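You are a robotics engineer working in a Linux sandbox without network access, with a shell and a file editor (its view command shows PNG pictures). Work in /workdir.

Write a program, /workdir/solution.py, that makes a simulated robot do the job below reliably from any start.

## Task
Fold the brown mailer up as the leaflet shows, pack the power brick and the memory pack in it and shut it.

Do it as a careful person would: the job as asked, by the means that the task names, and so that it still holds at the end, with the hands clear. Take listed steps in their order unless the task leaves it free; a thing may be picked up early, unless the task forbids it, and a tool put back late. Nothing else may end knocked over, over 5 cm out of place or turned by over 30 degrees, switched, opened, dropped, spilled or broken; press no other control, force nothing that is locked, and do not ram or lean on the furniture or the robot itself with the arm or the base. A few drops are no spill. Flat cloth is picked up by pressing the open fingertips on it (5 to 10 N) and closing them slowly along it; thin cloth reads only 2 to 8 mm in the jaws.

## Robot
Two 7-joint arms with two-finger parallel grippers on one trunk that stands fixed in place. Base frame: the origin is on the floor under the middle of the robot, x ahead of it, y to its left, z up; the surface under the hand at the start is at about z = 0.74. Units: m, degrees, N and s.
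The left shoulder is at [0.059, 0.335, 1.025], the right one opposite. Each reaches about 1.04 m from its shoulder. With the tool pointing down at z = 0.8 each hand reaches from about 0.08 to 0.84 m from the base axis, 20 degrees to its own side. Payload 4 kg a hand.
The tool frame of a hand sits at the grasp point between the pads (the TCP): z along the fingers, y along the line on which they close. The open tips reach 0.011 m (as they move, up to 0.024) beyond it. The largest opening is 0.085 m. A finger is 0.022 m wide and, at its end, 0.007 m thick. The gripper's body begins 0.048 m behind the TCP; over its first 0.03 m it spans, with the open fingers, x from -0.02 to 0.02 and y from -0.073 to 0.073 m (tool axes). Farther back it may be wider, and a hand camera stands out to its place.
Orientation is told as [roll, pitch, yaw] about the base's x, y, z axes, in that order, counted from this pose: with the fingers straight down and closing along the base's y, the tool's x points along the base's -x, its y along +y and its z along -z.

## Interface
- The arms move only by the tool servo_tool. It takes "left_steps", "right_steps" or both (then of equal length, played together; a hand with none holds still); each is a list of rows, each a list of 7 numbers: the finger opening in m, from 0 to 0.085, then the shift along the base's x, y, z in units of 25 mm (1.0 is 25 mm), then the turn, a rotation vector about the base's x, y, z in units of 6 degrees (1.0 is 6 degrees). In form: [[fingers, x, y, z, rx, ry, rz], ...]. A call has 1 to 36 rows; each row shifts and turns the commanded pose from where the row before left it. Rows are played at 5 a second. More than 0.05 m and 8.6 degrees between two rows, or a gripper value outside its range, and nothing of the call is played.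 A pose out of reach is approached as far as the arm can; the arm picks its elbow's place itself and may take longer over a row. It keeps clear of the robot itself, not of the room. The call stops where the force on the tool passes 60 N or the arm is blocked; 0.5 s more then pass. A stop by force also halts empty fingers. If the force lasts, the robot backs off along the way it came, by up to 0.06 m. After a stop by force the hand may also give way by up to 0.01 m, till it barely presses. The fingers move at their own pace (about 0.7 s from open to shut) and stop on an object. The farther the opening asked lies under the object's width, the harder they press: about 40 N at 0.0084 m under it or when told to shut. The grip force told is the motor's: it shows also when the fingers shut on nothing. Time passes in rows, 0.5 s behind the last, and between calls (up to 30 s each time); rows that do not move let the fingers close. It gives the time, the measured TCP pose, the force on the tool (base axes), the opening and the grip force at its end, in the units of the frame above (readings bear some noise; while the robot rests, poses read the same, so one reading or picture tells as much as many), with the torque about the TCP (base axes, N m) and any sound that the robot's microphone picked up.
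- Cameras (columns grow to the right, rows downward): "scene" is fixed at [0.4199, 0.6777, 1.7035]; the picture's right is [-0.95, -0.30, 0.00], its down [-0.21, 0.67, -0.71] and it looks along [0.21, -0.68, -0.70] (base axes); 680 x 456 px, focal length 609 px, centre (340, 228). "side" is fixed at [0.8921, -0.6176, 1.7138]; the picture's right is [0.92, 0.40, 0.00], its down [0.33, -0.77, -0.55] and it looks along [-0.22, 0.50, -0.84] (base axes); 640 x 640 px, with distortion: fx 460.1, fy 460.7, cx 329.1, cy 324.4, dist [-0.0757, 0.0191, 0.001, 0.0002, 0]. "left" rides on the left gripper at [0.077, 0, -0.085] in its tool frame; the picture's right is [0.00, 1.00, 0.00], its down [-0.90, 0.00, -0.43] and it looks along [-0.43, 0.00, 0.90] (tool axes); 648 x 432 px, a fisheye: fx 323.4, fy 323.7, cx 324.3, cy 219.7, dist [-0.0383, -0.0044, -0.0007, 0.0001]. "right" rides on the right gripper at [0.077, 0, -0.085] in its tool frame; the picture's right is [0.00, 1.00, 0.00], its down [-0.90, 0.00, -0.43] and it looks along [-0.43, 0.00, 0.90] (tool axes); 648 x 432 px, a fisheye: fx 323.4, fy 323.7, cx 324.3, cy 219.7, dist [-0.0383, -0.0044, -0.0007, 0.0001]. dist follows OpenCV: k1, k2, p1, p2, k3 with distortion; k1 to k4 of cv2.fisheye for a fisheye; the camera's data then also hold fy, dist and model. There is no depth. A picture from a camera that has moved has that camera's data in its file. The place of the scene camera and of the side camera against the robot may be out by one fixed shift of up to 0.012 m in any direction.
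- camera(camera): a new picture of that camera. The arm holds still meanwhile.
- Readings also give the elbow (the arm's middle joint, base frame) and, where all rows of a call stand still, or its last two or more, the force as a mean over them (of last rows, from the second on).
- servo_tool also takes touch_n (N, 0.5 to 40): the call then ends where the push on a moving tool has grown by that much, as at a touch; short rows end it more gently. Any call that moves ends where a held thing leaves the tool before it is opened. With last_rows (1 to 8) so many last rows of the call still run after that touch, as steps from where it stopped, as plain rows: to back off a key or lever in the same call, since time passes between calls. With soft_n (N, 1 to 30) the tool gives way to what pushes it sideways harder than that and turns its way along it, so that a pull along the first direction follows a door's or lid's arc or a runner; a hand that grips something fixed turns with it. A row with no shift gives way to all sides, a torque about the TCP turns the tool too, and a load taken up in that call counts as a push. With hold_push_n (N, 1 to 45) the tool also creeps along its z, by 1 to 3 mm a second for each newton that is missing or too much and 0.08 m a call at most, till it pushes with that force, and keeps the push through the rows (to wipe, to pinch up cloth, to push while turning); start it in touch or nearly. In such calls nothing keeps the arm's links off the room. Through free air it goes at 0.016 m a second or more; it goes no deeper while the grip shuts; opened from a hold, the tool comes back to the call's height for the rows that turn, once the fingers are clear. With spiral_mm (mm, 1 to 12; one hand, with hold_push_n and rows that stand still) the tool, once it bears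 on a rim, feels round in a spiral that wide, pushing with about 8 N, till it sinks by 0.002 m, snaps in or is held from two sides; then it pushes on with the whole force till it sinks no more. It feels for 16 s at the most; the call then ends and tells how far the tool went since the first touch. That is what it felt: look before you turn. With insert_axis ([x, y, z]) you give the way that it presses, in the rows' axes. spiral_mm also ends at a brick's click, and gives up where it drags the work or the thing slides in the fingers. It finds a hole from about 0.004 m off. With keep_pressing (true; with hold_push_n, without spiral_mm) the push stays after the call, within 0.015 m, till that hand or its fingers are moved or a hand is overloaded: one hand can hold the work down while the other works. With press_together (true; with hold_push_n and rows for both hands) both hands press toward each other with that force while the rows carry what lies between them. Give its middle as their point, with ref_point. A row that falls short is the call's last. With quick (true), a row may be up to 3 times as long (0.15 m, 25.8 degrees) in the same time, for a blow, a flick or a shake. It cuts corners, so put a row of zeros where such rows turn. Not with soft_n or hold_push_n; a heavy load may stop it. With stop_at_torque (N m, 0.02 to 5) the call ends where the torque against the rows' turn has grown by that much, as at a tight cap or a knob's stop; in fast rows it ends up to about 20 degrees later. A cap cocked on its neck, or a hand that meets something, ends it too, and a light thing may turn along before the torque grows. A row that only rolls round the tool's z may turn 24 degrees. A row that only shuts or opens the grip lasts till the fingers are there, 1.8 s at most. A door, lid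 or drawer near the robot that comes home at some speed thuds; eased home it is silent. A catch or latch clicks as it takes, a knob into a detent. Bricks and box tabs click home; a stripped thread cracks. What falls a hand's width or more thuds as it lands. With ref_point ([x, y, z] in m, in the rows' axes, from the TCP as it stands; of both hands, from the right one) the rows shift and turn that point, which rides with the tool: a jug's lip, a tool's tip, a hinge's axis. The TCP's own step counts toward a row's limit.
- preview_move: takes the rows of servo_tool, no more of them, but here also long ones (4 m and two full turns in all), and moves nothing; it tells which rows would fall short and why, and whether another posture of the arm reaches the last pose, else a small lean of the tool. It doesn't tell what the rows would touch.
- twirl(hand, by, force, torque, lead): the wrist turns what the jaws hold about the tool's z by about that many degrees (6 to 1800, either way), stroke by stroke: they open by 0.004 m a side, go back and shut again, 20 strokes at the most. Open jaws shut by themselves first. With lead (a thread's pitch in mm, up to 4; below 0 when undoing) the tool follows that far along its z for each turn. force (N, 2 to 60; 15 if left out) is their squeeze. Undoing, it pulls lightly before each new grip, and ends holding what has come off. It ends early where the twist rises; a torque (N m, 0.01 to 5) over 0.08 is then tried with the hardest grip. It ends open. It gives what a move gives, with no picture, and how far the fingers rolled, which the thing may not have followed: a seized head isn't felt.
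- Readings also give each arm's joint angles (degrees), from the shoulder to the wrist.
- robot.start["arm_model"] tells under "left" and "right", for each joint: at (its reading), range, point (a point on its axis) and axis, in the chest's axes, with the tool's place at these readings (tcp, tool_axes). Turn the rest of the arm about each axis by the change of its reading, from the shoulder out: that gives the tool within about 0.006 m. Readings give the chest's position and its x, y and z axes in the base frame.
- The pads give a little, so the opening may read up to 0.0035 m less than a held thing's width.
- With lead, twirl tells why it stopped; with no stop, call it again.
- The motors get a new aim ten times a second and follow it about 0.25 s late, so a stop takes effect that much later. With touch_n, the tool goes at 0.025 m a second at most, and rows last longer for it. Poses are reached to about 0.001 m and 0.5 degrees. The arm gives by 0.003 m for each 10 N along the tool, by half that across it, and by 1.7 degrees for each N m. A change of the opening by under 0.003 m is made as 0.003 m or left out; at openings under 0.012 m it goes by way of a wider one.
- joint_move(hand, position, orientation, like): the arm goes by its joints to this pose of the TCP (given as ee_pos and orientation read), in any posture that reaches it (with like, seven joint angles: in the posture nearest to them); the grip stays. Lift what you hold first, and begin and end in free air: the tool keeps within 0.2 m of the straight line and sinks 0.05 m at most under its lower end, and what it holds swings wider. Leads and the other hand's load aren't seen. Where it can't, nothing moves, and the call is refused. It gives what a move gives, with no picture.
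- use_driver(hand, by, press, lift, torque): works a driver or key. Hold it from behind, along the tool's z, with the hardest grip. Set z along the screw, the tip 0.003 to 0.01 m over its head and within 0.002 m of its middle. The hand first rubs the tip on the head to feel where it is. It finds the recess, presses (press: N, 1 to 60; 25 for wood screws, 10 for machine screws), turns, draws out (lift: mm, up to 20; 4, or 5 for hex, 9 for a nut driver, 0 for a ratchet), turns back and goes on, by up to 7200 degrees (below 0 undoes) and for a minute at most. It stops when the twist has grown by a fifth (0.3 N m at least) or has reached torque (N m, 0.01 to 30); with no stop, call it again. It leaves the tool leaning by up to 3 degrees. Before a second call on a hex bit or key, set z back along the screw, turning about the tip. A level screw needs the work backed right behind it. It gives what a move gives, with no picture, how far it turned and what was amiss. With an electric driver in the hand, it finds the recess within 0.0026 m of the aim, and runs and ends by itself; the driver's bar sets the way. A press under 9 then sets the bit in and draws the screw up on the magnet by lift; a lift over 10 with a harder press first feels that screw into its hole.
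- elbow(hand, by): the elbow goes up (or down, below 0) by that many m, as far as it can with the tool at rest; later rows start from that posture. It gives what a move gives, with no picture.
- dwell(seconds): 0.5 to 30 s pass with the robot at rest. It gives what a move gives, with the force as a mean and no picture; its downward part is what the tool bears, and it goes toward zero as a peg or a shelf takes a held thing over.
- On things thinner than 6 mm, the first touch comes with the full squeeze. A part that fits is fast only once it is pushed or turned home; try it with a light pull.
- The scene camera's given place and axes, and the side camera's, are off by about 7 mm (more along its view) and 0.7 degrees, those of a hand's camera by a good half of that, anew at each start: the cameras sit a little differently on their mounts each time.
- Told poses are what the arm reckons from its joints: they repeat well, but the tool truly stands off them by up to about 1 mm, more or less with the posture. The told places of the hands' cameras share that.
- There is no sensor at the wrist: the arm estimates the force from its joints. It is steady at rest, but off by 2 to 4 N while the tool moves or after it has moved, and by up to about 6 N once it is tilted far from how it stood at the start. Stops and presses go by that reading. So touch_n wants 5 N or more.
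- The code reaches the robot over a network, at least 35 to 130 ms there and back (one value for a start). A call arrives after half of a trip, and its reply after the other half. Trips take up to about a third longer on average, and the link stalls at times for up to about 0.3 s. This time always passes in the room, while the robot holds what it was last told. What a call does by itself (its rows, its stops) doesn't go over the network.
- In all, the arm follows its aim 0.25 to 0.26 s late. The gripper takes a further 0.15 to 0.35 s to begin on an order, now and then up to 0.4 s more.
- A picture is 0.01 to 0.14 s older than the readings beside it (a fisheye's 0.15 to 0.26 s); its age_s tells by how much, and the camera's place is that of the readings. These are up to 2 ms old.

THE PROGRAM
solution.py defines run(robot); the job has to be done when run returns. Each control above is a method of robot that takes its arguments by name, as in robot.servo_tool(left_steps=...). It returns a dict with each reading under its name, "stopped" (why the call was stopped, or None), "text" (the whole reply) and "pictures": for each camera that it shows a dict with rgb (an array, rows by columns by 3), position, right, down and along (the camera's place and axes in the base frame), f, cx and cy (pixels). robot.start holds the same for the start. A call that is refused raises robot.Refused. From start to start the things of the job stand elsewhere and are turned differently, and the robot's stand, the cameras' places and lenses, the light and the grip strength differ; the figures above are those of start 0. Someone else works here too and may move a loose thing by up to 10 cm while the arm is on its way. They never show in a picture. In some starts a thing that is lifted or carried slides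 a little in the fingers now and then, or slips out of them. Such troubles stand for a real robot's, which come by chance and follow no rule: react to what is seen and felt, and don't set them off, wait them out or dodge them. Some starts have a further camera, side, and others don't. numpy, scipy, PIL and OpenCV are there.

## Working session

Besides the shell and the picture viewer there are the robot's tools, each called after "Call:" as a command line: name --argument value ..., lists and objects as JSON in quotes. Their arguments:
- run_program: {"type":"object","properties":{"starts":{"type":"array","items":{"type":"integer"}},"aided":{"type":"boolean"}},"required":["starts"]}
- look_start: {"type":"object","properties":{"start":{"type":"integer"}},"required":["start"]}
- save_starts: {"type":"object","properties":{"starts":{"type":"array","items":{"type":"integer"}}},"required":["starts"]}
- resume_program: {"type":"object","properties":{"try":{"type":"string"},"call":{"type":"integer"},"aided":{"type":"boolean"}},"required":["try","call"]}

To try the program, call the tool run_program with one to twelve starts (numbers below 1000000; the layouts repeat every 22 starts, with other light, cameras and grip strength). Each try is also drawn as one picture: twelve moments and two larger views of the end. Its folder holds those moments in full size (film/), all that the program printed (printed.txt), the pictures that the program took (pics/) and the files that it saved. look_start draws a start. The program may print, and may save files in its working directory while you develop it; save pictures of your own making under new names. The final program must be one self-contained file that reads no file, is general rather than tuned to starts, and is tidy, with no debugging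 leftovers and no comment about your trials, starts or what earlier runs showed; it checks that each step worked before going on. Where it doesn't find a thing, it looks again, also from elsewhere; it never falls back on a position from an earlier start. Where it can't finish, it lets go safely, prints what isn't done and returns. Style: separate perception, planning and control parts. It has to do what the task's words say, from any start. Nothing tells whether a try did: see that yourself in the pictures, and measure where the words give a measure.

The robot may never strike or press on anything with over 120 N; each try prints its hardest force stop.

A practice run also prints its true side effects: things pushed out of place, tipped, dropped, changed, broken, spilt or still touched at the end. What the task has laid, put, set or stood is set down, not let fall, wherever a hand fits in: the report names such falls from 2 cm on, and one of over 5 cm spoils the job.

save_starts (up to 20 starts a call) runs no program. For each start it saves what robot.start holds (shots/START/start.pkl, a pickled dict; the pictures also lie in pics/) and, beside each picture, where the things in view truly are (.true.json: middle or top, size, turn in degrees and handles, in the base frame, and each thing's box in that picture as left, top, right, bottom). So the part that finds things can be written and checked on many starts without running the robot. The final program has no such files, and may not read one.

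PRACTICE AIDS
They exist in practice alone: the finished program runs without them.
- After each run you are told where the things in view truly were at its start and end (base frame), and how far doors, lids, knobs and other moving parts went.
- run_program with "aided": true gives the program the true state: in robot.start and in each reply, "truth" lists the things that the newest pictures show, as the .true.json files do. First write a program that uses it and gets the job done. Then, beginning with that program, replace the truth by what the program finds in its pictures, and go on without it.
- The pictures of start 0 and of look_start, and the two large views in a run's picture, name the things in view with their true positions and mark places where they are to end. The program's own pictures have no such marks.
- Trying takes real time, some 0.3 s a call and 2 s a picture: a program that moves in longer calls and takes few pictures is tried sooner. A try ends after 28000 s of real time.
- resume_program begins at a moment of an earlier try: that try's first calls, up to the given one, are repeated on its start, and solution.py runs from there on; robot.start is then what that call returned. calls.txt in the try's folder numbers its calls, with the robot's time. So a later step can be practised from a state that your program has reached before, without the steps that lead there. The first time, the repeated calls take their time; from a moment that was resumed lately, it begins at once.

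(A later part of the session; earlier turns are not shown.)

```bash
cd /workdir; cat parts/2_planning.py
```

```text
# ======================================================================================
# Planning: steps and postures
# ======================================================================================

class Move(NamedTuple):
    """Lead one hand, or both in step, through poses."""

    paths: dict
    stride: float = 40.0
    settle: int = 0
    turn: float = 7.5
    travel: bool = False
    about: float = None


class Press(NamedTuple):
    """Set the shut fingers on the card and leave them pressing."""

    hand: str
    pose: Pose


class Release(NamedTuple):
    """End a Press and lift the hand."""

    hand: str
    height: float


class Gripped(NamedTuple):
    """Check that the jaws stand about this wide."""

    hand: str
    least: float
    most: float


class Wait(NamedTuple):
    seconds: float


class Look(NamedTuple):
    """Check with this hand's camera that the mailer is still where the plan has it."""

    hand: str


def move(hand, *poses, **pace):
    return Move({hand: list(poses)}, **pace)


def travel(hand, *poses, settle=1, about=None):
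    """A move through free air; the wrist unwinds to within half a turn of the heading `about`."""
    return Move({hand: list(poses)}, settle=settle, travel=True, about=about)


def tilt_and_heading(attitude):
    back = -attitude[:, 2]
    lean, toward = np.degrees(np.arccos(np.clip(back[2], -1, 1))), bearing(back)
    tilt = np.array([-sin(toward) * lean, cos(toward) * lean, 0])
    return np.r_[tilt[:2], bearing((rotation(tilt).T @ attitude)[:, 0])]


def attitude_from(tilt_x, tilt_y, heading):
    return rotation([tilt_x, tilt_y, 0]) @ rotation(UP * (heading + 180)) @ TOOL_DOWN


def rows_of(step, poses, headings):
    """The pose of each moving hand in every row of a Move; `headings` count whole turns too."""
    rows = {hand: [] for hand in step.paths}
    poses, headings = dict(poses), dict(headings)
    for goals in zip(*step.paths.values()):
        legs, count = {}, 1
        for hand, goal in zip(step.paths, goals):
            start, end = tilt_and_heading(poses[hand].attitude), tilt_and_heading(goal.attitude)
            about = 40 * SIDE[hand] if step.about is None else step.about
            start[2] = wrap(start[2], headings[hand])
            end[2] = wrap(end[2], about if step.travel else start[2])
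            legs[hand] = (poses[hand].point, start, goal, end)
            count = max(count, np.linalg.norm(goal.point - poses[hand].point) / step.stride,
                        np.linalg.norm(end - start) / step.turn)
            poses[hand], headings[hand] = goal, end[2]
        for hand, (point, start, goal, end) in legs.items():
            for part in np.linspace(0, 1, int(np.ceil(count - 1e-6)) + 1)[1:]:
                rows[hand].append(Pose(point + (goal.point - point) * part,
                                       attitude_from(*start + (end - start) * part), goal.opening))
    return rows, headings


def route(steps, hand, pose, heading):
    """All poses that one hand passes in a plan."""
    passed = [pose]
    for step in steps:
        if isinstance(step, Move) and hand in step.paths:
            alone = step._replace(paths={hand: step.paths[hand]}, stride=40.0, turn=7.5)
            rows, headings = rows_of(alone, {hand: passed[-1]}, {hand: heading})
            passed += rows[hand]
            heading = headings[hand]
        elif isinstance(step, Release) and step.hand == hand:
            passed.append(passed[-1].raised(step.height))
    return passed


USUAL_POSTURE = [-18, 17, -24, 97, 7, 68, -8]
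STAND_POST = np.array([-60.0, 0.0])
GOOD_MARGIN = 40.0


def posture_margins(arm, hand, postures, poses, table):
    """How much room, in mm or its like, the arm keeps if it runs the poses from each posture."""
    margin = np.full(len(postures), np.inf)
    for pose in poses:
        postures, miss, joints = arm.follow(postures, pose)
        elbow, wrist = joints[:, 3], joints[:, 5]
        links = np.concatenate([np.linspace(joints[:, 1], elbow, 5), np.linspace(elbow, wrist, 5)])
        margin = np.minimum.reduce([
            margin,
            100 - 40 * miss,
            4 * np.minimum(postures - arm.limits[:, 0], arm.limits[:, 1] - postures).min(1),
            45 + 1.5 * np.abs(postures[:, 5]),
            links[:, :, 1].min(0) - table.right - 55,
            700 - elbow[:, 1],
            -SIDE[hand] * elbow[:, 1] - 70,
            elbow[:, 2] - TABLE_TOP - 200,
            np.linalg.norm(links[:, :, :2] - STAND_POST, axis=2).min(0) - 90,
        ])
    return margin


def choose_posture(arm, hand, present, poses, table):
    """The posture to start from (None: the present one will do) and the margin it keeps."""
    postures = np.vstack([[present], arm.swivels(USUAL_POSTURE, poses[0])])
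    margins = posture_margins(arm, hand, postures, poses, table)
    if margins[0] >= min(GOOD_MARGIN, margins.max() - 10):
        return None, margins[0]
    best = np.argmax(np.minimum(margins, 2 * GOOD_MARGIN)
                     - 0.1 * np.abs(postures - present).max(1))
    return postures[best], margins[best]


# ======================================================================================
# Planning: views
# ======================================================================================

def camera_at(x, y, height, heading, lean, toward):
    attitude = BASE.attitude(heading, lean, toward)
    return Pose(BASE.point([x, y, height]) - attitude @ CAMERA_PLACE, attitude)


def middle_of(mailer):
    corners = np.vstack(list(mailer.outlines().values()))
    return (corners.min(0) + corners.max(0))[:2] / 2


def watch_pose(hand, middle, lean=22):
    """Where a hand waits between steps: out of the way, with its camera on the mailer."""
    x, y = np.clip(middle, (470, -10), (590, 80))
    return camera_at(x - 20, y - 230 * SIDE[hand], 400, 0, lean, 180)


def way_out(hand, pose, mailer):
    """Poses that take a low hand clear of the standing lid, on its way to where it waits."""
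    if mailer is None or pose.point[2] > TABLE_TOP + 320:
        return []
    x, y, z = mailer.frame.local(pose.point)
    if mailer.angle("back") > 20 and abs(wrap(mailer.frame.yaw + 90)) < 45:
        x = SIDE[hand] * max(SIDE[hand] * x, 230)
    return [pose._replace(point=mailer.frame.point((x, y, max(z, 190))))]


def search_poses(hand):
    """Views of the far and outer parts of the table."""
    return [camera_at(640, -300 * SIDE[hand], 420, 0, 38, 180)]


def calibration_poses(hand, middle):
    """Views of the flat blank from round about, which show how the camera sits on the hand."""
    (x, y), side = np.clip(middle, (450, -100), (620, 150)), SIDE[hand]
    return [camera_at(x, y - 70 * side, 380, 90 * side, 15, -90 * side),
            camera_at(x - 130, y - 70 * side, 340, 170 * side, 0, 0),
            camera_at(x - 20, y - 170 * side, 320, -80 * side, 0, 0)]


# ======================================================================================
# Planning: sliding the flat blank between two fingertips
# ======================================================================================

BLANK_MIDDLE = np.array([0.0, 60.0, 0.0])
SIDE_NOOK, LID_NOOK = np.array([158.2, 63.0]), np.array([87.0, 249.0])
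NOOK_PAIRS = [((SIDE_NOOK, (side, 1)), (SIDE_NOOK, (-side, -1))) for side in (1, -1)] + [
    ((LID_NOOK, (side, 1)), (SIDE_NOOK, (-side, -1))) for side in (1, -1)]


def overhang_frame(table):
    """The front wall stands out over the table's edge, so that a finger gets under it."""
    return Frame(table.front + 92, 40, -90)


def sideways_frame(table):
    """The lid points to the left, where the left hand gets under it."""
    return Frame(table.front + 180, 0, 0)


def work_frame(table):
    return Frame(min(max(550, table.front + 100), table.back - 220), 40, -90)


def nook_pose(frame, nook, heading, play, z):
    """Shut fingers upright in an inward corner of the blank's outline."""
    corner, signs = nook
    half = np.array([11, 7] if heading % 180 == 0 else [7, 11])
    return frame.tip((*(corner + half + play) * signs, z), frame.attitude(heading))


def slide_frame(start, goal, spin, shift_part, turn_part):
    first, last = start.point(BLANK_MIDDLE), goal.point(BLANK_MIDDLE)
    turned = Frame(0, 0, start.yaw + spin * turn_part)
    origin = first + (last - first) * shift_part - turned.vector(BLANK_MIDDLE)
    return Frame(origin[0], origin[1], turned.yaw)


def nooks_usable(frame, nooks, table):
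    tips = {hand: frame.point((*(corner + 10) * signs, 0)) for hand, (corner, signs) in nooks.items()}
    reach = [np.linalg.norm((tips[hand] - SHOULDER[hand])[:2]) for hand in HANDS]
    return (tips["left"][1] - tips["right"][1] > 170 and 290 < min(reach) and max(reach) < 700
            and min(tip[0] for tip in tips.values()) > table.front + 4
            and tips["right"][1] > table.right + 130)


def plan_slide(start, goal, table, cells=12):
    """The fewest strokes from `start` to `goal`, each as (nooks, frames on the way).

    The search runs on a grid of how much of the shift and of the turn is done.
    """
    choices = [dict(zip(HANDS, pair[::order])) for pair in NOOK_PAIRS for order in (1, -1)]
    outline = np.vstack([panel.outline for panel in PANELS.values()])
    outline = np.c_[outline, np.zeros(len(outline))]
    spin = wrap(goal.yaw - start.yaw)
    deepest = max(table.back - 20, start.point(outline)[:, 0].max() + 3)
    parts = np.linspace(0, 1, cells + 1)
    frames = [[slide_frame(start, goal, spin, a, b) for b in parts] for a in parts]
    clear = np.array([[frame.point(outline)[:, 0].max() < deepest for frame in row] for row in frames])
    usable = [clear & [[nooks_usable(frame, nooks, table) for frame in row] for row in frames]
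              for nooks in choices]
    best = {(0, 0): (0.0, [])}
    nodes = list(np.ndindex(cells + 1, cells + 1))
    for node in nodes:
        for index, nooks in enumerate(choices):
            if node not in best or not usable[index][node]:
                continue
            precise = all(corner is SIDE_NOOK for corner, _ in nooks.values())
            cost = best[node][0] + (1.0 if precise else 1.2)
            for end in nodes:
                if end[0] < node[0] or end[1] < node[1] or cost >= best.get(end, (np.inf,))[0]:
                    continue
                line = np.linspace(node, end, cells + 1)
                if usable[index][tuple(np.rint(line).astype(int).T)].all():
                    best[end] = (cost, best[node][1] + [(nooks, line / cells)])
    if (cells, cells) not in best:
        raise Trouble("the blank is out of reach")
    return [(nooks, [slide_frame(start, goal, spin, *part) for part in line])
            for nooks, line in best[cells, cells][1]]


def plan_stroke(nooks, frames):
    halfway = frames[len(frames) // 2]
    headings = {}
    for hand, nook in nooks.items():
        easy = bearing(wrist_from_shoulder(hand, nook_pose(halfway, nook, 0, 0, 0)))
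        headings[hand] = 90 * round((easy - 30 * SIDE[hand] - halfway.yaw) / 90)

    def both(*places):
        return {hand: [nook_pose(frame, nook, headings[hand], play, z) for frame, play, z in places]
                for hand, nook in nooks.items()}

    first, last, low = frames[0], frames[-1], -1.2
    return [Move(both((first, 8, 130), (first, 8, 8)), settle=1, travel=True),
            Move(both((first, 8, low), (first, 1.2, low)), stride=5),
            Move(both(*[(frame, 1.2, low) for frame in frames[1:]]), stride=12, turn=3, settle=1),
            Move(both((last, 6, low), (last, 6, 40), (last, 6, 130)), stride=25)]


# ======================================================================================
# Planning: folds
# ======================================================================================

def hold_down(mailer, hand, x, y, attitude, z=None, above=130):
    """Steps that pin the mailer to the table; by default on a panel that lies flat."""
    if z is None:
        z = 3 + 11 * abs(attitude[2, 0]) + 7 * abs(attitude[2, 1])
    pose = mailer.frame.tip((x, y, z), attitude)
    return [travel(hand, pose.raised(above), pose.raised(12)), Press(hand, pose)]


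def against(frame, attitude, point, normal, depth=0):
    """Shut fingers touching a face from outside, with their end or with its last `depth` mm."""
    corners = [(x, y, -z) for x in (-11, 11) for y in (-7, 7) for z in (0, depth)]
    standoff = -(np.array(corners) @ attitude.T @ frame.vector(normal)).min()
    return frame.tip(point + normal * standoff, attitude)


def scheduled(table, angle):
    """The row of a table for an angle between those in its first column."""
    columns = np.array(table, float).T
    return [np.interp(angle, columns[0], column) for column in columns[1:]]


def plan_front_wall(mailer):
    """The right finger lifts the overhanging wall and folds it well past upright."""
    frame, x = mailer.frame, 25

    def lifting(angle):
        lean = np.interp(angle, (30, 90), (35, 45))
        attitude = frame.attitude(90, lean, 270)
        if angle < 90 - lean:
            point = on_panel("front", {"front": angle}, x, -129.4, -1.4)
            point = point + 22 * np.array([0, sin(lean), -cos(lean)])
        else:
            radius = np.interp(angle, (50, 100), (46, 50))
            point = on_panel("front", {"front": angle}, x, -61.4 - radius, -1.4)
        return frame.tip(point, attitude, edge=11)

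    below = lifting(-6)
    outside = below.shifted(frame.vector([0, -22, 0]))
    return [*hold_down(mailer, "left", -20, 25, frame.attitude(180)), Look("right"),
            travel("right", outside.raised(150), outside.raised(50), outside),
            move("right", *map(lifting, np.linspace(-6, 139, 22)), stride=10), Wait(5),
            move("right", *map(lifting, np.linspace(139, 62, 9)), stride=15),
            move("right", lifting(62).backed(40).raised(70)), Release("left", 130)]


def wall_grip(mailer, hand, radius=42, opening=0.0, lift=0.0, tilt=0.0, pivot=245):
    """Jaws astride the front wall; `tilt` tips the mailer up about a line `pivot` to its side."""
    frame, angle = mailer.frame, mailer.angle("front")
    tipping = rotation(frame.vector([0, -tilt, 0]))
    edge = frame.point([-pivot * np.sign(tilt), 0, 0])
    point = frame.point(on_panel("front", mailer.angles, 0, -61.4 - radius))
    attitude = frame.attitude(outward(hand), 90 - angle, 270)
    return Pose(edge + tipping @ (point - edge) + lift * UP, tipping @ attitude, opening)


def take_wall(mailer, hand):
    return [travel(hand, wall_grip(mailer, hand, 200, 45), wall_grip(mailer, hand, 125, 45)),
            move(hand, wall_grip(mailer, hand, opening=45), stride=20),
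            move(hand, wall_grip(mailer, hand), settle=4), Gripped(hand, 1, 7)]


def leave_wall(mailer, hand):
    return [move(hand, wall_grip(mailer, hand), stride=10, turn=3),
            move(hand, wall_grip(mailer, hand, opening=45), settle=3),
            move(hand, wall_grip(mailer, hand, 125, 45))]


def plan_carry(mailer, goal):
    """Slide and turn the mailer by its front wall."""
    way = [mailer.at(mailer.frame.toward(goal, part)) for part in np.linspace(0, 1, 7)]
    return [*take_wall(mailer, "right"),
            move("right", *[wall_grip(on_way, "right", lift=1.5) for on_way in way],
                 stride=20, turn=5, settle=1),
            *leave_wall(way[-1], "right"), move("right", wall_grip(way[-1], "right", 200, 45))]


SCOOP_LEAN = 55
SCOOP_HEIGHT = 1.5 + 22 * sin(SCOOP_LEAN)


def plan_back_wall(mailer):
    """The right hand tips the lid up, the left finger gets under the flap and swings it over."""
    frame = mailer.frame
    attitude = frame.attitude(270, SCOOP_LEAN, 90)

    def scoop(y, z):
        return frame.tip((40, y, z), attitude, edge=11)

    def swinging(angle):
        x, y, depth = scheduled([(5, 40, 289, 26), (50, -40, 275, 36)], angle)
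        return against(frame, attitude, *outer_face("flap", {"back": angle}, x, y), depth)

    tipped = wall_grip(mailer, "right", lift=2, tilt=15)
    return [*take_wall(mailer, "right"), move("right", tipped, turn=5),
            travel("left", scoop(345, 170), scoop(345, 60)),
            move("left", scoop(340, SCOOP_HEIGHT), scoop(289, SCOOP_HEIGHT), stride=20),
            *leave_wall(mailer, "right"),
            *hold_down(mailer, "right", -142, -20, frame.attitude(0, 48, 180), above=90),
            move("left", *map(swinging, np.linspace(8, 146, 20)), stride=30), Wait(5),
            move("left", *map(swinging, np.linspace(146, 62, 11)), stride=35),
            move("left", swinging(62).backed(70)), Release("right", 130)]


EAR_ATTITUDES = {
    "back": [(0, 180, 54, 4), (45, 180, 54, 0), (90, 180, 50, -5), (120, 180, 30, -35),
             (150, 180, 30, -60)],
    "front": [(0, 90, 36, -14), (45, 80, 38, -5), (90, 65, 38, 0), (120, 55, 25, 0),
              (150, 70, 8, 0)],
}


EAR_SQUARE = 72


def plan_ears(mailer, hand, overfold=150):
    """One finger sweeps the ears on its side inward, far enough for them to rest square."""
    frame, side, other = mailer.frame, SIDE[hand], OTHER[hand]
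    steps = [*hold_down(mailer, other, -55 * side, -5, frame.attitude(outward(other), 18)),
             Look(hand)]
    for wall, end in (("back", 1), ("front", -1)):
        ear = f"{hand} {wall} ear"
        if mailer.angle(ear) >= EAR_SQUARE:
            continue

        def sweeping(angle, gap=0):
            y = end * (61.4 + np.interp(angle, (0, 90), (15, 18)))
            point, normal = outer_face(ear, {**mailer.angles, ear: angle}, 145 * side, y)
            heading, lean, toward = scheduled(EAR_ATTITUDES[wall], angle)
            attitude = frame.attitude(outward(hand, heading), lean, outward(hand, toward))
            return against(frame, attitude, point + gap * normal, normal)

        behind = sweeping(0, 20)
        steps += [travel(hand, behind.shifted(frame.vector([50 * side, 0, 75])),
                         behind.shifted(frame.vector([30 * side, 0, 20])), behind),
                  move(hand, *map(sweeping, np.linspace(0, overfold, 17)), stride=12), Wait(4),
                  move(hand, *map(sweeping, np.linspace(overfold, 70, 9)), stride=15),
                  move(hand, sweeping(70).backed(100))]
    return steps + [Release(other, 130)]


def plan_outer_wall(mailer, hand):
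    """The other hand tips this side up, and a finger gets under it and raises it."""
    frame, side, other = mailer.frame, SIDE[hand], OTHER[hand]
    attitude = frame.attitude(outward(other), SCOOP_LEAN, outward(hand))
    pivot = 103 if mailer.angle(f"{other} outer") > 20 else 245

    def scoop(x, z):
        return frame.tip((side * x, 0, z), attitude, edge=11)

    def raising(angle):
        x, depth = scheduled([(7, 224, 26), (50, 215, 36)], angle)
        face = outer_face(f"{hand} inner", {f"{hand} outer": angle}, side * x, 0)
        return against(frame, attitude, *face, depth)

    tipped = wall_grip(mailer, other, lift=2, tilt=side * np.degrees(55 / (245 + pivot)),
                       pivot=pivot)
    return [*take_wall(mailer, other), move(other, tipped, turn=5),
            travel(hand, scoop(285, 120), scoop(275, 60)),
            move(hand, scoop(270, SCOOP_HEIGHT), scoop(224, SCOOP_HEIGHT), stride=20),
            *leave_wall(mailer, other),
            *hold_down(mailer, other, 10 * side, -5, frame.attitude(outward(other), 8), above=120),
            move(hand, *map(raising, np.linspace(10, 92, 13)), stride=25), Wait(4),
            move(hand, *map(raising, np.linspace(92, 36, 7)), stride=30),
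            move(hand, raising(36).backed(60)), Release(other, 130)]


def plan_brace(mailer, hand):
    """Two fingertips land on the ears of one side and draw front and back wall upright."""
    frame = mailer.frame

    def on_ears(front, back, depth):
        rear = on_panel("back", {"back": back}, 0, 126.4, 31.0)[1:]
        fore = on_panel("front", {"front": front}, 0, -121.2, 42.5)[1:]
        y, z = (rear + fore) / 2
        attitude = frame.attitude(outward(hand), bearing(rear - fore), 270)
        opening = min(85, np.linalg.norm(rear - fore) - 14)
        return frame.tip((102 * SIDE[hand], y, z - depth), attitude, opening)

    start = (mailer.angle("front"), mailer.angle("back"))
    return [travel(hand, on_ears(*start, -50), settle=4), travel(hand, on_ears(*start, -6)),
            move(hand, on_ears(*start, 9), stride=6, settle=2),
            *[move(hand, on_ears(*walls, 9), settle=1)
              for walls in np.linspace(start, (92, 90), 9)[1:]]]


def plan_inner_wall(mailer, hand):
    """Open jaws roll the inner wall over the ears and pinch it home; a press seats its tabs."""
    frame, side, other = mailer.frame, SIDE[hand], OTHER[hand]

    def jaws(x, z, opening, lean=0.0):
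        """The inner finger's gripping edge at (x, z)."""
        middle = (side * (x + opening / 2 * cos(lean)), -8, z - opening / 2 * sin(lean))
        return frame.tip(middle, frame.attitude(270, lean, outward(hand)), opening)

    def knuckling(x, z, lean):
        """The back of the inner finger at (x, z)."""
        return jaws(x + 7 * cos(lean), z - 7 * sin(lean), 56, lean)

    def raising(angle):
        radius = np.interp(angle, (30, 90), (124, 120))
        return knuckling(103.3 + radius * cos(angle) + 1.4 * sin(angle),
                         1.4 + radius * sin(angle) - 1.4 * cos(angle),
                         np.interp(angle, (45, 90), (60, 30)))

    def tipping(angle):
        radius = np.interp(angle, (0, 90), (52, 50))
        return knuckling(103.3 - radius * sin(angle) + 1.4 * cos(angle),
                         69.4 + radius * cos(angle) + 1.4 * sin(angle),
                         np.interp(angle, (0, 75), (30, 6)))

    def lowering(angle, radius):
        x = 96.4 - radius * cos(angle) - 1.4 * sin(angle)
        z = 68.4 - radius * sin(angle) + 1.4 * cos(angle)
        opening = min(56, np.interp(angle, (0, 60), (114, 105.5)) - x)
        return jaws(x, z, opening, np.interp(angle, (0, 50), (6, 0)))

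    def pinching(opening):
        return jaws(104.7 - max(opening, 10), 13, max(opening, 10)).opened(opening)

    def seating(z):
        return frame.tip((97 * side, -8, z), frame.attitude(270))

    start = min(40, mailer.angle(f"{hand} outer") - 5)
    first = raising(start)
    steps = [*hold_down(mailer, other, -60 * side, -8, frame.attitude(outward(other))), Look(hand),
             travel(hand, first.shifted(frame.vector([30 * side, 0, 80])),
                    first.shifted(frame.vector([15 * side, 0, 0]))),
             move(hand, *map(raising, np.linspace(start, 90, 6)),
                  *map(tipping, range(15, 76, 15)), stride=12, settle=1)]
    if min(mailer.angle("front"), mailer.angle("back")) < 86:
        steps += [Release(other, 100), *plan_brace(mailer, other)]
    downward = ((12, 40), (24, 41), (36, 43), (48, 46), (56, 50), (62, 55), (68, 59))
    return steps + [
        move(hand, tipping(90), *[lowering(*place) for place in downward[:-1]], stride=6),
        move(hand, lowering(*downward[-1]), stride=6, settle=1),
        move(hand, *[pinching(opening) for opening in np.repeat((26, 21, 16, 11, 0), 2)], settle=3),
        move(hand, pinching(0).opened(30), settle=4), move(hand, pinching(0).opened(30).backed(85)),
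        travel(hand, seating(90), settle=3), travel(hand, seating(76)),
        move(hand, seating(62), seating(56), stride=5, settle=3), move(hand, seating(130)),
        Release(other, 130)]


WING_ATTITUDES = [(0, 90, 35, 10), (45, 60, 35, -10), (90, 10, 35, -40), (130, -20, 38, -65),
                  (165, -20, 42, -80)]


def plan_wing(mailer, hand):
    """One finger sweeps a wing of the standing lid inward, far enough for it to rest square."""
    frame, side, other = mailer.frame, SIDE[hand], OTHER[hand]
    wing = f"{hand} wing"
    overfold = 163 if mailer.angle(wing) < 70 else 167

    def sweeping(angle, gap=0):
        x = side * (92.2 + np.interp(angle, (90, 165), (42, 46)))
        point, normal = outer_face(wing, {**mailer.angles, wing: angle}, x, 181.5)
        heading, lean, toward = scheduled(WING_ATTITUDES, angle)
        attitude = frame.attitude(outward(hand, heading), lean, outward(hand, toward))
        return against(frame, attitude, point + gap * normal, normal, 14)

    start = max(0, min(60, mailer.angle(wing) - 20))
    behind = sweeping(start, 15)
    holding = frame.attitude(outward(other), 20)
    return [*hold_down(mailer, other, -55 * side, -63, holding, z=69.4, above=90), Look(hand),
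            travel(hand, behind.shifted(frame.vector([80 * side, 0, 50])),
                   behind.shifted(frame.vector([40 * side, 0, 0])), behind),
            move(hand, *map(sweeping, np.linspace(start, overfold, 17)), stride=12), Wait(4),
            move(hand, *map(sweeping, np.linspace(overfold, 72, 9)), stride=15),
            move(hand, sweeping(72).backed(100)), Release(other, 100)]


def hold_side_wall(mailer):
    attitude = mailer.frame.attitude(180, 24)
    return [*hold_down(mailer, "left", -109.6, -15, attitude, z=68.5, above=70), Look("right")]


def plan_flap(mailer):
    """A fingertip on the flap's free edge buckles it forward while the lid stays up."""
    frame, lid = mailer.frame, mailer.angle("lid")

    def on_edge(lean_of_lid, angle, z):
        angles = {**mailer.angles, "lid": lid + lean_of_lid, "flap": angle}
        point = on_panel("flap", angles, 15, 310.5, np.interp(angle, (12, 45), (1.4, -1.4)))
        attitude = frame.attitude(270, np.interp(angle, (0, 108), (12, 18)))
        return frame.tip(point + z * UP, attitude, edge=np.interp(angle, (0, 108), (0, -1)))

    start = mailer.angle("flap")
    buckling = [(5, 4, -4), (3, 12, -8), (2, 18, -11), (1, 26, -12), (0, 40, -7), (0, 55, -3),
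                (0, 70, -2), (0, 85, -2), (0, 97, -2), (0, 108, -2)]
    if start > 12:
        buckling = [(0, angle, -3) for angle in np.linspace(start, 108, 9)]
    over = on_edge(0, start, 22)
    return [*hold_side_wall(mailer),
            travel("right", over.shifted(frame.vector([115, -70, 8])), over, on_edge(0, start, 8)),
            move("right", on_edge(0, start, -3), stride=4, settle=1),
            move("right", *[on_edge(*place) for place in buckling], stride=4), Wait(3),
            move("right", *[on_edge(0, angle, 1) for angle in np.linspace(108, 52, 6)], stride=10),
            move("right", on_edge(0, 52, 1).backed(40)), Release("left", 100)]


def plan_lid(mailer, opening=50, radius=37):
    """The front finger keeps the flap tucked while the rear one brings the lid down."""
    frame = mailer.frame

    def across(lean):
        return np.array([0, cos(lean), sin(lean)])

    def front_finger_at(point, lean):
        return frame.tip(point + across(lean) * opening / 2, frame.attitude(0, lean, 270), opening)

    def on_flap(lid, flap, gap=0):
        lean = np.interp(lid, (10, 68), (8, 25))
        point, normal = outer_face("flap", {"back": 90, "lid": lid, "flap": flap}, 0, 249 + radius)
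        return front_finger_at(point + normal * (gap + max(0, 7 * across(lean) @ normal)), lean)

    def on_lid(y, z, lean):
        return front_finger_at([0, y, z] - opening * across(lean), lean)

    lid, flap = mailer.angle("lid") + mailer.angle("back") - 90, mailer.angle("flap") - 5
    above = on_flap(lid, flap, 25)
    return [*hold_side_wall(mailer),
            travel("right", above.shifted(frame.vector([115, -50, 25])),
                   above.shifted(frame.vector([0, -25, 15])), above, on_flap(lid, flap, 6)),
            move("right", *[on_flap(lid, angle) for angle in np.linspace(flap, 105, 5)],
                 *[on_flap(angle, 111) for angle in np.linspace(min(lid + 6, 55), 63, 9)],
                 on_flap(68, 108), stride=6, settle=1),
            move("right", on_lid(-18, 96, 22), on_lid(-30, 93, 16), on_lid(-34, 82, 12),
                 on_lid(-36, 66, 8), stride=6), Wait(4),
            move("right", on_lid(-36, 90, 8), on_lid(-36, 190, 8), stride=20), Release("left", 100)]
```

```bash
cd /workdir; cat parts/3_items.py parts/4_control.py parts/5_job.py
```

```text
# ======================================================================================
# Planning: the things to be packed
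# ======================================================================================

class FreeRoom:
    """Distances on the table top from a set of outlines."""

    CELL, CORNER, SHAPE = 5.0, np.array([0.0, -900.0]), (260, 360)

    def __init__(self, outlines):
        free = np.ones(self.SHAPE, np.uint8)
        for outline in outlines:
            cv2.fillPoly(free, [np.rint(self.cells(outline)[:, ::-1]).astype(np.int32)], 0)
        self.distances = self.CELL * ndimage.distance_transform_edt(free)

    def cells(self, points):
        return (np.asarray(points)[:, :2] - self.CORNER) / self.CELL

    def at(self, points):
        return ndimage.map_coordinates(self.distances, self.cells(points).T, order=1, mode="nearest")

    def around(self, item):
        corners = item.corners()
        return self.at(np.linspace(corners, np.roll(corners, 1, 0), 8).reshape(-1, 3)).min()


def folding_ground(slide_frames, table):
    """Outlines of all that the mailer and the low hands will pass over."""
    edge, sideways, work = overhang_frame(table), sideways_frame(table), work_frame(table)
    parts = np.linspace(0, 1, 9)
    places = [Mailer(frame, {}) for frame in slide_frames]
    places += [Mailer(edge.toward(sideways, part), {"front": 70}) for part in parts]
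    places += [Mailer(sideways.toward(work, part), {"front": 70, "back": 60}) for part in parts]
    return [outline for mailer in places for outline in mailer.outlines().values()] + [
        sideways.point([(-15, 280, 0), (95, 280, 0), (95, 500, 0), (-15, 500, 0)]),
        work.point([(-450, -55, 0), (450, -55, 0), (450, 55, 0), (-450, 55, 0)])]


def hand_for(item):
    return "left" if item.frame.y > 40 else "right"


def azimuth(hand, frame):
    return bearing(frame.origin - SHOULDER[hand])


def parking_place(item, room, table):
    """The nearest free place, with the item turned so that it is easily taken for packing."""
    hand = hand_for(item)
    spots = np.mgrid[table.front + 70:table.back - 60:10,
                     table.right + 150:table.left - 75:10].reshape(2, -1).T
    reach = np.linalg.norm(spots - SHOULDER[hand][:2], axis=1)
    cost = (np.linalg.norm(spots - item.frame.origin[:2], axis=1)
            + 20 * np.maximum(0, 95 - room.at(spots))
            + 10 * np.maximum(0, np.abs(reach - 520) - 140))
    spot = Frame(*spots[np.argmin(cost)], 0)
    place = Frame(spot.x, spot.y, azimuth(hand, spot) + 135 * SIDE[hand])
    if room.around(item.at(place)) < 10:
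        raise Trouble(f"there is no room to lay the {item.name} aside")
    return place


def item_grip(item, heading, lean, support=0.0):
    """Jaws shut across the item; the wrist leans along it, to the camera's side if positive."""
    height = support + 4.6 + 11 * sin(abs(lean))
    pose = item.frame.tip((0, 0, height), item.frame.attitude(heading, lean), item.width)
    return pose.opened(item.width - 9)


def pick_up(item, hand, grip, lift):
    wide = grip.opened(80)
    return [travel(hand, wide.raised(230), wide.raised(110), settle=2,
                   about=azimuth(hand, item.frame)), Look(hand),
            move(hand, wide, stride=25), move(hand, grip, settle=4),
            Gripped(hand, item.width - 5, item.width + 5), move(hand, grip.raised(lift), stride=25)]


def set_down(item, hand, grip, play):
    loose = grip.opened(item.width + play)
    return [move(hand, grip.raised(10), stride=20), move(hand, grip, stride=5, settle=1),
            move(hand, loose, settle=4), move(hand, loose.backed(130), stride=25)]


def plan_parking(item, place, heading, lean, flip):
    hand = hand_for(item)
    grip = item_grip(item.at(place), flip, lean)
    return [*pick_up(item, hand, item_grip(item, heading, lean), 40),
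            travel(hand, grip.raised(40), about=azimuth(hand, place)),
            *set_down(item, hand, grip, 25)]


def plan_drawing_near(item, lean):
    """A fingertip behind an item that lies too far away to be gripped pulls it closer."""
    hand = hand_for(item)
    frame = Frame(item.frame.x, item.frame.y, azimuth(hand, item.frame))
    behind = frame.local(item.corners())[:, 0].max() + 8 + item.height * sin(lean) / cos(lean)
    attitude = frame.attitude(90 * SIDE[hand], lean, 180)

    def at(x, z):
        return frame.tip((x, 0, z), attitude)

    return [travel(hand, at(behind - 120, 200), at(behind - 60, 110), settle=2), Look(hand),
            move(hand, at(behind, 50), at(behind, 9), stride=20),
            move(hand, at(behind - 150, 9), stride=10),
            move(hand, at(behind - 140, 9), at(behind - 140, 130))]


def plan_packing(item, mailer, x, heading, lean):
    """Lay the item in the box `x` from its middle, coming in sideways under the lid's wings."""
    hand, frame = hand_for(item), mailer.frame
    place = Frame(*frame.point((x, 4, 0))[:2], frame.yaw)
    grip = item_grip(item.at(place), 270, lean, CARD)
    taken = item_grip(item, heading, lean)
    here = frame.local(item.frame.origin)
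    beside = taken.shifted(frame.vector([SIDE[hand] * max(0, 300 - abs(here[0])), 0, 0]))
    lift = 40 if abs(here[0]) > 300 else 110

    def over(sideways, forward, z):
        return grip.shifted(frame.vector([sideways, -forward, z]))

    return [*pick_up(item, hand, taken, lift), move(hand, beside.raised(lift)),
            travel(hand, over(300 * SIDE[hand] - x, 40, lift), over(230 * SIDE[hand] - x, 40, 100),
                   over(0, 40, 100), over(0, 4, 72)),
            *set_down(item, hand, grip, 7)]


def plan_nudge(item, mailer, x):
    """A finger shifts an item in the box toward the right wall, to `x`."""
    frame, hand = mailer.frame, "right"
    start = frame.local(item.corners())[:, 0].min() - 16

    def at(x, y, z):
        return frame.tip((x, y, z), frame.attitude(270, 12))

    end = x - item.width / 2 - 7
    return [travel(hand, at(230, -40, 150), at(start, -30, 130), at(start, 4, 80)),
            move(hand, at(start, 4, 10), stride=25), move(hand, at(end, 4, 10), stride=10),
            move(hand, at(end - 5, 4, 10), at(end - 5, -30, 130))]


# ======================================================================================
# Control
# ======================================================================================

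HOLDING_FORCE = 25.0
MOST_ROWS = 36


class Arms:
    """Plays steps on the robot and keeps track of where each hand is told to be."""

    def __init__(self, robot):
        self.robot, self.reading = robot, robot.start
        chest = np.array(robot.start["chest position"]), np.array(robot.start["chest axes"])
        self.models = {hand: Arm(robot.start["arm_model"][hand], *chest) for hand in HANDS}
        self.aims = {hand: self.measured(hand) for hand in HANDS}
        self.grips, self.preloads, self.sounds = {}, {}, ""

    def measured(self, hand):
        turn = Rotation.from_euler("xyz", self.reading[f"{hand}_orientation"], degrees=True)
        return Pose(1000 * np.array(self.reading[f"{hand}_ee_pos"]), turn.as_matrix() @ TOOL_DOWN,
                    1000 * self.reading[f"{hand}_gripper_width"])

    def force(self, hand):
        return np.array(self.reading[f"{hand}_contact_force"])

    def posture(self, hand):
        return np.array(self.reading[f"{hand}_joint angles"])

    def heading(self, hand):
        """The hand's heading, with the whole turns that its wrist has made."""
        aim = self.aims[hand]
        wound = bearing(wrist_from_shoulder(hand, aim)) + SIDE[hand] * self.posture(hand)[6]
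        return wrap(tilt_and_heading(aim.attitude)[2], wound)

    def anchor(self, hand):
        """Count further moves from where the hand really is."""
        self.aims[hand] = self.measured(hand).opened(self.aims[hand].opening)

    def picture(self, camera):
        return self.robot.camera(camera=camera)["pictures"][camera]

    def play(self, step):
        if isinstance(step, Move):
            self.move(step)
        elif isinstance(step, Press):
            self.press(*step)
        elif isinstance(step, Release):
            self.release(*step)
        elif isinstance(step, Gripped):
            self.grips[step.hand] = step
            self.check_grips()
        else:
            self.reading = self.robot.dwell(seconds=step.seconds)

    def move(self, step, interruptions=12):
        rows, _ = rows_of(step, self.aims, {hand: self.heading(hand) for hand in HANDS})
        count = len(next(iter(rows.values())))
        rows = {hand: poses + poses[-1:] * step.settle for hand, poses in rows.items()}
        for first in range(0, count + step.settle, MOST_ROWS):
            played = self.servo({hand: poses[first:first + MOST_ROWS] for hand, poses in rows.items()})
            if played is not None:
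                if not interruptions:
                    raise Trouble("the move keeps being cut short")
                rest = {hand: poses[min(first + played, count - 1):count] for hand, poses in rows.items()}
                self.move(step._replace(paths=rest, travel=False), interruptions - 1)
                break
        for hand in rows if step.travel else ():
            self.anchor(hand)

    def servo(self, rows):
        """Play one call; if it ends early but may go on, tell how many rows are done."""
        steps = {}
        for hand, poses in rows.items():
            steps[f"{hand}_steps"] = [
                [float(np.clip(pose.opening, 0, 85)) / 1000,
                 *((pose.point - last.point) / 25).tolist(),
                 *(rotation_between(last.attitude, pose.attitude) / 6).tolist()]
                for last, pose in zip([self.aims[hand]] + poses, poses)]
            if poses[-1].opening != self.aims[hand].opening:
                self.grips.pop(hand, None)
        self.reading = self.robot.servo_tool(**steps)
        self.aims.update({hand: poses[-1] for hand, poses in rows.items()})
        text, stopped = self.reading["text"], self.reading["stopped"]
        self.sounds += str(self.reading.get("heard", ""))
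        shortfalls = [1000 * float(metres) for metres in re.findall(r"short by ([\d.]+) m", text)]
        for hand in HANDS if stopped else rows if shortfalls else ():
            self.anchor(hand)
        self.check_grips()
        if max(shortfalls, default=0) > 6:
            raise Trouble("a pose is out of reach")
        if not stopped:
            return None
        if "held thing left" not in stopped:
            raise Trouble(stopped)
        for hand, preload in self.preloads.items():
            self.move(move(hand, self.aims[hand].shifted(preload), stride=8, settle=1))
        row = re.search(r"stopped in row (\d+)", text)
        return int(row.group(1)) - 1 if row else len(next(iter(rows.values())))

    def check_grips(self):
        for hand, least, most in list(self.grips.values()):
            if not least <= self.measured(hand).opening <= most:
                del self.grips[hand]
                raise Trouble(f"the {hand} hand does not hold what it should")

    def press(self, hand, pose):
        idle, aim = self.force(hand), pose.raised(-8)
        self.move(move(hand, aim, stride=6, settle=2))
        for _ in range(2):
            push = self.force(hand) - idle
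            aim = aim.shifted(np.r_[push[:2] / 2, (push[2] - HOLDING_FORCE) / 1.6])
            self.move(move(hand, aim, stride=5, settle=2))
            if abs(self.measured(hand).point[2] - pose.point[2]) > 8:
                raise Trouble(f"the {hand} hand did not land on the card")
        self.preloads[hand] = aim.point - self.measured(hand).point

    def release(self, hand, height):
        self.preloads.pop(hand, None)
        pose = self.measured(hand).opened(self.aims[hand].opening)
        self.move(move(hand, pose.raised(3), pose.raised(20), stride=10))
        self.move(move(hand, pose.raised(height), stride=30))

    def take_posture(self, hand, posture):
        aim = self.aims[hand]
        angles = Rotation.from_matrix(aim.attitude @ TOOL_DOWN).as_euler("xyz", degrees=True)
        self.reading = self.robot.joint_move(
            hand=hand, position=(aim.point / 1000).tolist(), orientation=angles.tolist(),
            like=np.asarray(posture, float).tolist())
        self.anchor(hand)

    def withdraw(self):
        """Let go of whatever is held and draw both hands back, the holding one last."""
        holding, self.grips, self.preloads = list(self.preloads), {}, {}
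        for hand in sorted(HANDS, key=holding.__contains__):
            pose = self.measured(hand)
            if pose.point[2] < TABLE_TOP + 290:
                gripping = pose.opening > self.aims[hand].opening + 1.5
                pose = pose.opened(pose.opening + 12 * gripping)
                self.move(move(hand, pose, settle=3))
                self.move(move(hand, pose.backed(90), stride=20))


# ======================================================================================
# The job
# ======================================================================================

TRIES = 3
WALLS = ("back", "front")


class Job:
    """The leaflet's steps in order; each is planned from a fresh look and checked afterward."""

    def __init__(self, robot):
        self.refused = robot.Refused
        self.arms, self.eyes = Arms(robot), Eyes()
        self.table, self.mailer, self.items = None, None, {}

    def stages(self):
        return [("finding the blank and the two things", self.survey),
                ("sliding the blank to the table's edge", self.slide_blank),
                ("raising the front wall", self.raise_front),
                ("raising the back wall", self.raise_back),
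                ("folding the ears in", self.fold_ears),
                ("rolling the side walls over the ears", self.roll_side_walls),
                ("packing the two things", self.pack),
                ("folding the lid's wings", self.fold_wings),
                ("shutting the lid", self.shut)]

    # ---- looking

    def watch_poses(self):
        middle = middle_of(self.mailer) if self.mailer else (540, 20)
        return {hand: watch_pose(hand, middle) for hand in HANDS}

    def rest(self):
        for hand, pose in self.watch_poses().items():
            self.arms.play(travel(hand, *way_out(hand, self.arms.aims[hand], self.mailer), pose,
                                  settle=2))

    def views(self, hands=HANDS):
        return [self.eyes.view(hand, self.arms.picture(hand)) for hand in hands]

    def views_from(self, hand, poses):
        """Pictures from each of the poses in turn."""
        for pose in poses:
            self.arms.play(travel(hand, pose, settle=2))
            yield from self.views([hand])

    def survey(self):
        self.arms.play(Move({hand: [pose] for hand, pose in self.watch_poses().items()},
                            settle=2, travel=True))
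        for hand in HANDS:
            self.arms.take_posture(hand, USUAL_POSTURE)
        views = self.views()
        for hand in HANDS:
            views += self.views_from(hand, search_poses(hand))
        self.mailer = self.eyes.find_blank(views)
        if self.mailer is None:
            raise Trouble("the blank is not to be seen")
        for hand in HANDS:
            self.rest()
            views += self.views_from(hand, calibration_poses(hand, middle_of(self.mailer)))
        self.rest()
        self.mailer = self.eyes.calibrate(views, self.mailer)
        self.table = self.eyes.find_table(views, self.mailer)
        for item in ITEMS:
            self.find(item, views)

    def look(self, expected=None):
        """Find the mailer anew; `expected` holds the angles of panels that were worked on."""
        self.rest()
        views = self.views()
        self.mailer = self.eyes.find_mailer(views, self.mailer, expected or {})
        return views

    def find(self, item, views):
        found = self.eyes.find_item(views, item, self.mailer)
        for hand in HANDS if found is None else ():
            found = found or self.eyes.find_item(list(self.views_from(hand, search_poses(hand))),
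                                                 item, self.mailer)
            self.rest()
        if found is None:
            raise Trouble(f"the {item.name} is not to be seen")
        self.items[item.name] = found
        return found

    # ---- acting

    def postures_for(self, steps):
        """For each hand, the posture to take first (or None) and the margin that it leaves."""
        choices = {}
        for hand in HANDS:
            poses = route(steps, hand, self.arms.aims[hand], self.arms.heading(hand))
            choices[hand] = choose_posture(self.arms.models[hand], hand, self.arms.posture(hand),
                                           poses, self.table)
        return choices

    def feasible(self, steps):
        return min(margin for _, margin in self.postures_for(steps).values()) > 15

    def carry_out(self, plan, subject, find_again):
        """Play `plan(subject)`; at a Look the rest is planned anew from what is seen."""
        steps = plan(subject)
        try:
            for hand, (posture, _) in self.postures_for(steps).items():
                if posture is not None:
                    self.arms.take_posture(hand, posture)
            for index in range(len(steps)):
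                if isinstance(steps[index], Look):
                    steps = plan(find_again(self.views([steps[index].hand])))
                else:
                    self.arms.play(steps[index])
        except (Trouble, self.refused) as trouble:
            print(f"Trying again: {trouble}")
            self.arms.withdraw()

    def work_on_mailer(self, plan, expected=None, goal=None):
        def find_again(views):
            seen = self.eyes.find_mailer(views, self.mailer, {})
            if not seen.frame.near(self.mailer.frame, 8, 4):
                raise Trouble("the mailer has moved")
            return self.mailer.at(seen.frame)

        self.carry_out(plan, self.mailer, find_again)
        self.mailer = self.mailer.at(goal or self.mailer.frame)
        return self.look(expected)

    def work_on_item(self, item, plans):
        """Carry out the first of the plans that the arms can follow; tell if there was one."""
        def find_again(views):
            seen = self.eyes.find_item(views, item, self.mailer)
            if seen is None or not seen.frame.near(item.frame, 30, 25):
                raise Trouble(f"the {item.name} has moved")
            return seen

        plan = next((plan for plan in plans if self.feasible(plan(item))), None)
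        if plan:
            self.carry_out(plan, item, find_again)
            self.find(item, self.look())
        return plan is not None

    def bring(self, goal, distance=30, turn=10):
        for _ in range(TRIES):
            if self.mailer.frame.near(goal, distance, turn):
                return
            self.work_on_mailer(partial(plan_carry, goal=goal), goal=goal)
        if not self.mailer.frame.near(goal, 2 * distance, 2 * turn):
            raise Trouble("the mailer could not be brought into place")

    def fold(self, plan, expected, least, place=None):
        """Repeat a fold until each panel in `least` stands at that angle or more."""
        for tries in range(TRIES + 1):
            if all(self.mailer.angle(panel) >= angle for panel, angle in least.items()):
                return
            if tries < TRIES:
                (place or partial(self.bring, work_frame(self.table)))()
                self.work_on_mailer(plan, expected)
        raise Trouble(f"the {' and the '.join(least)} did not stay folded")

    # ---- the stages

    def lay_aside(self, item, ground):
        others = [other.corners() for other in self.items.values() if other.name != item.name]
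        place = parking_place(item, FreeRoom(ground + others), self.table)
        plans = [partial(plan_parking, place=place, heading=heading, lean=lean, flip=flip)
                 for lean in (0, 18, -18, 32, -32) for heading in (0, 180) for flip in (0, 180)]
        plans += [partial(plan_drawing_near, lean=lean) for lean in (30, 42, 54)]
        if not self.work_on_item(item, plans):
            raise Trouble(f"the {item.name} is out of reach")

    def slide_blank(self):
        goal = overhang_frame(self.table)
        for _ in range(14):
            arrived = self.mailer.frame.near(goal, 7, 3)
            strokes = [] if arrived else plan_slide(self.mailer.frame, goal, self.table)
            ground = folding_ground([frame for _, frames in strokes for frame in frames], self.table)
            room = FreeRoom(ground)
            in_the_way = [item for item in self.items.values() if room.around(item) < 20]
            if in_the_way:
                self.lay_aside(in_the_way[0], ground)
            elif arrived:
                return
            else:
                nooks, frames = strokes[0]
                views = self.work_on_mailer(lambda _: plan_stroke(nooks, frames), goal=frames[-1])
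                for item in ITEMS:
                    self.items[item.name] = (self.eyes.find_item(views, item, self.mailer)
                                             or self.items[item.name])
        raise Trouble("the blank did not get to the table's edge")

    def raise_front(self):
        self.fold(plan_front_wall, {"front": 78}, {"front": 60}, self.slide_blank)

    def raise_back(self):
        self.fold(plan_back_wall, {"back": 72}, {"back": 58},
                  partial(self.bring, sideways_frame(self.table), 20, 6))

    def fold_ears(self):
        for hand in HANDS[::-1]:
            ears = [f"{hand} {wall} ear" for wall in WALLS]
            self.fold(partial(plan_ears, hand=hand), dict.fromkeys(ears, 86),
                      dict.fromkeys(ears, EAR_SQUARE))

    def roll_side_walls(self):
        for hand in HANDS[::-1]:
            self.fold(partial(plan_outer_wall, hand=hand), {f"{hand} outer": 45},
                      {f"{hand} outer": 30})
        for hand in HANDS[::-1]:
            wall = {f"{hand} outer": 90, f"{hand} top": 93, f"{hand} inner": 86}
            self.fold(partial(plan_inner_wall, hand=hand), {**wall, "front": 90, "back": 90},
                      {panel: angle - 12 for panel, angle in wall.items()})

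    def packed(self, item):
        return (np.abs(self.mailer.frame.local(item.corners())[:, :2]) < (101, 66)).all()

    def put_in(self, item, x):
        item = self.find(item, self.look())
        for _ in range(2 * TRIES):
            if self.packed(item):
                return item
            self.bring(work_frame(self.table))
            plans = [partial(plan_packing, mailer=self.mailer, x=x, heading=heading, lean=lean)
                     for lean in (18, 28) for heading in (0, 180)]
            if not self.work_on_item(item, plans):
                self.lay_aside(item, folding_ground([], self.table))
            item = self.items[item.name]
        raise Trouble(f"the {item.name} did not get into the box")

    def pack(self):
        memory = self.put_in(MEMORY, 16)
        for _ in range(TRIES):
            if self.mailer.frame.local(memory.corners())[:, 0].min() < 17:
                memory = self.find(MEMORY, self.work_on_mailer(partial(plan_nudge, memory, x=49)))
        self.put_in(BRICK, -16)

    def fold_wings(self):
        for hand in HANDS[::-1]:
            self.fold(partial(plan_wing, hand=hand), {f"{hand} wing": 91}, {f"{hand} wing": 84})

    def shut(self):
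        self.fold(plan_flap, {"flap": 62}, {"flap": 45})
        self.fold(plan_lid, {"lid": 90, "flap": 90}, {"lid": 84})


def run(robot):
    job = Job(robot)
    stages = job.stages()
    for index, (name, stage) in enumerate(stages):
        try:
            stage()
        except (Trouble, robot.Refused) as trouble:
            print(f"Stopped: {trouble}. Not done: {', '.join(name for name, _ in stages[index:])}.")
            with suppress(Trouble, robot.Refused):
                job.arms.withdraw()
                job.rest()
            return
    print("The mailer is folded, packed and shut.")
```

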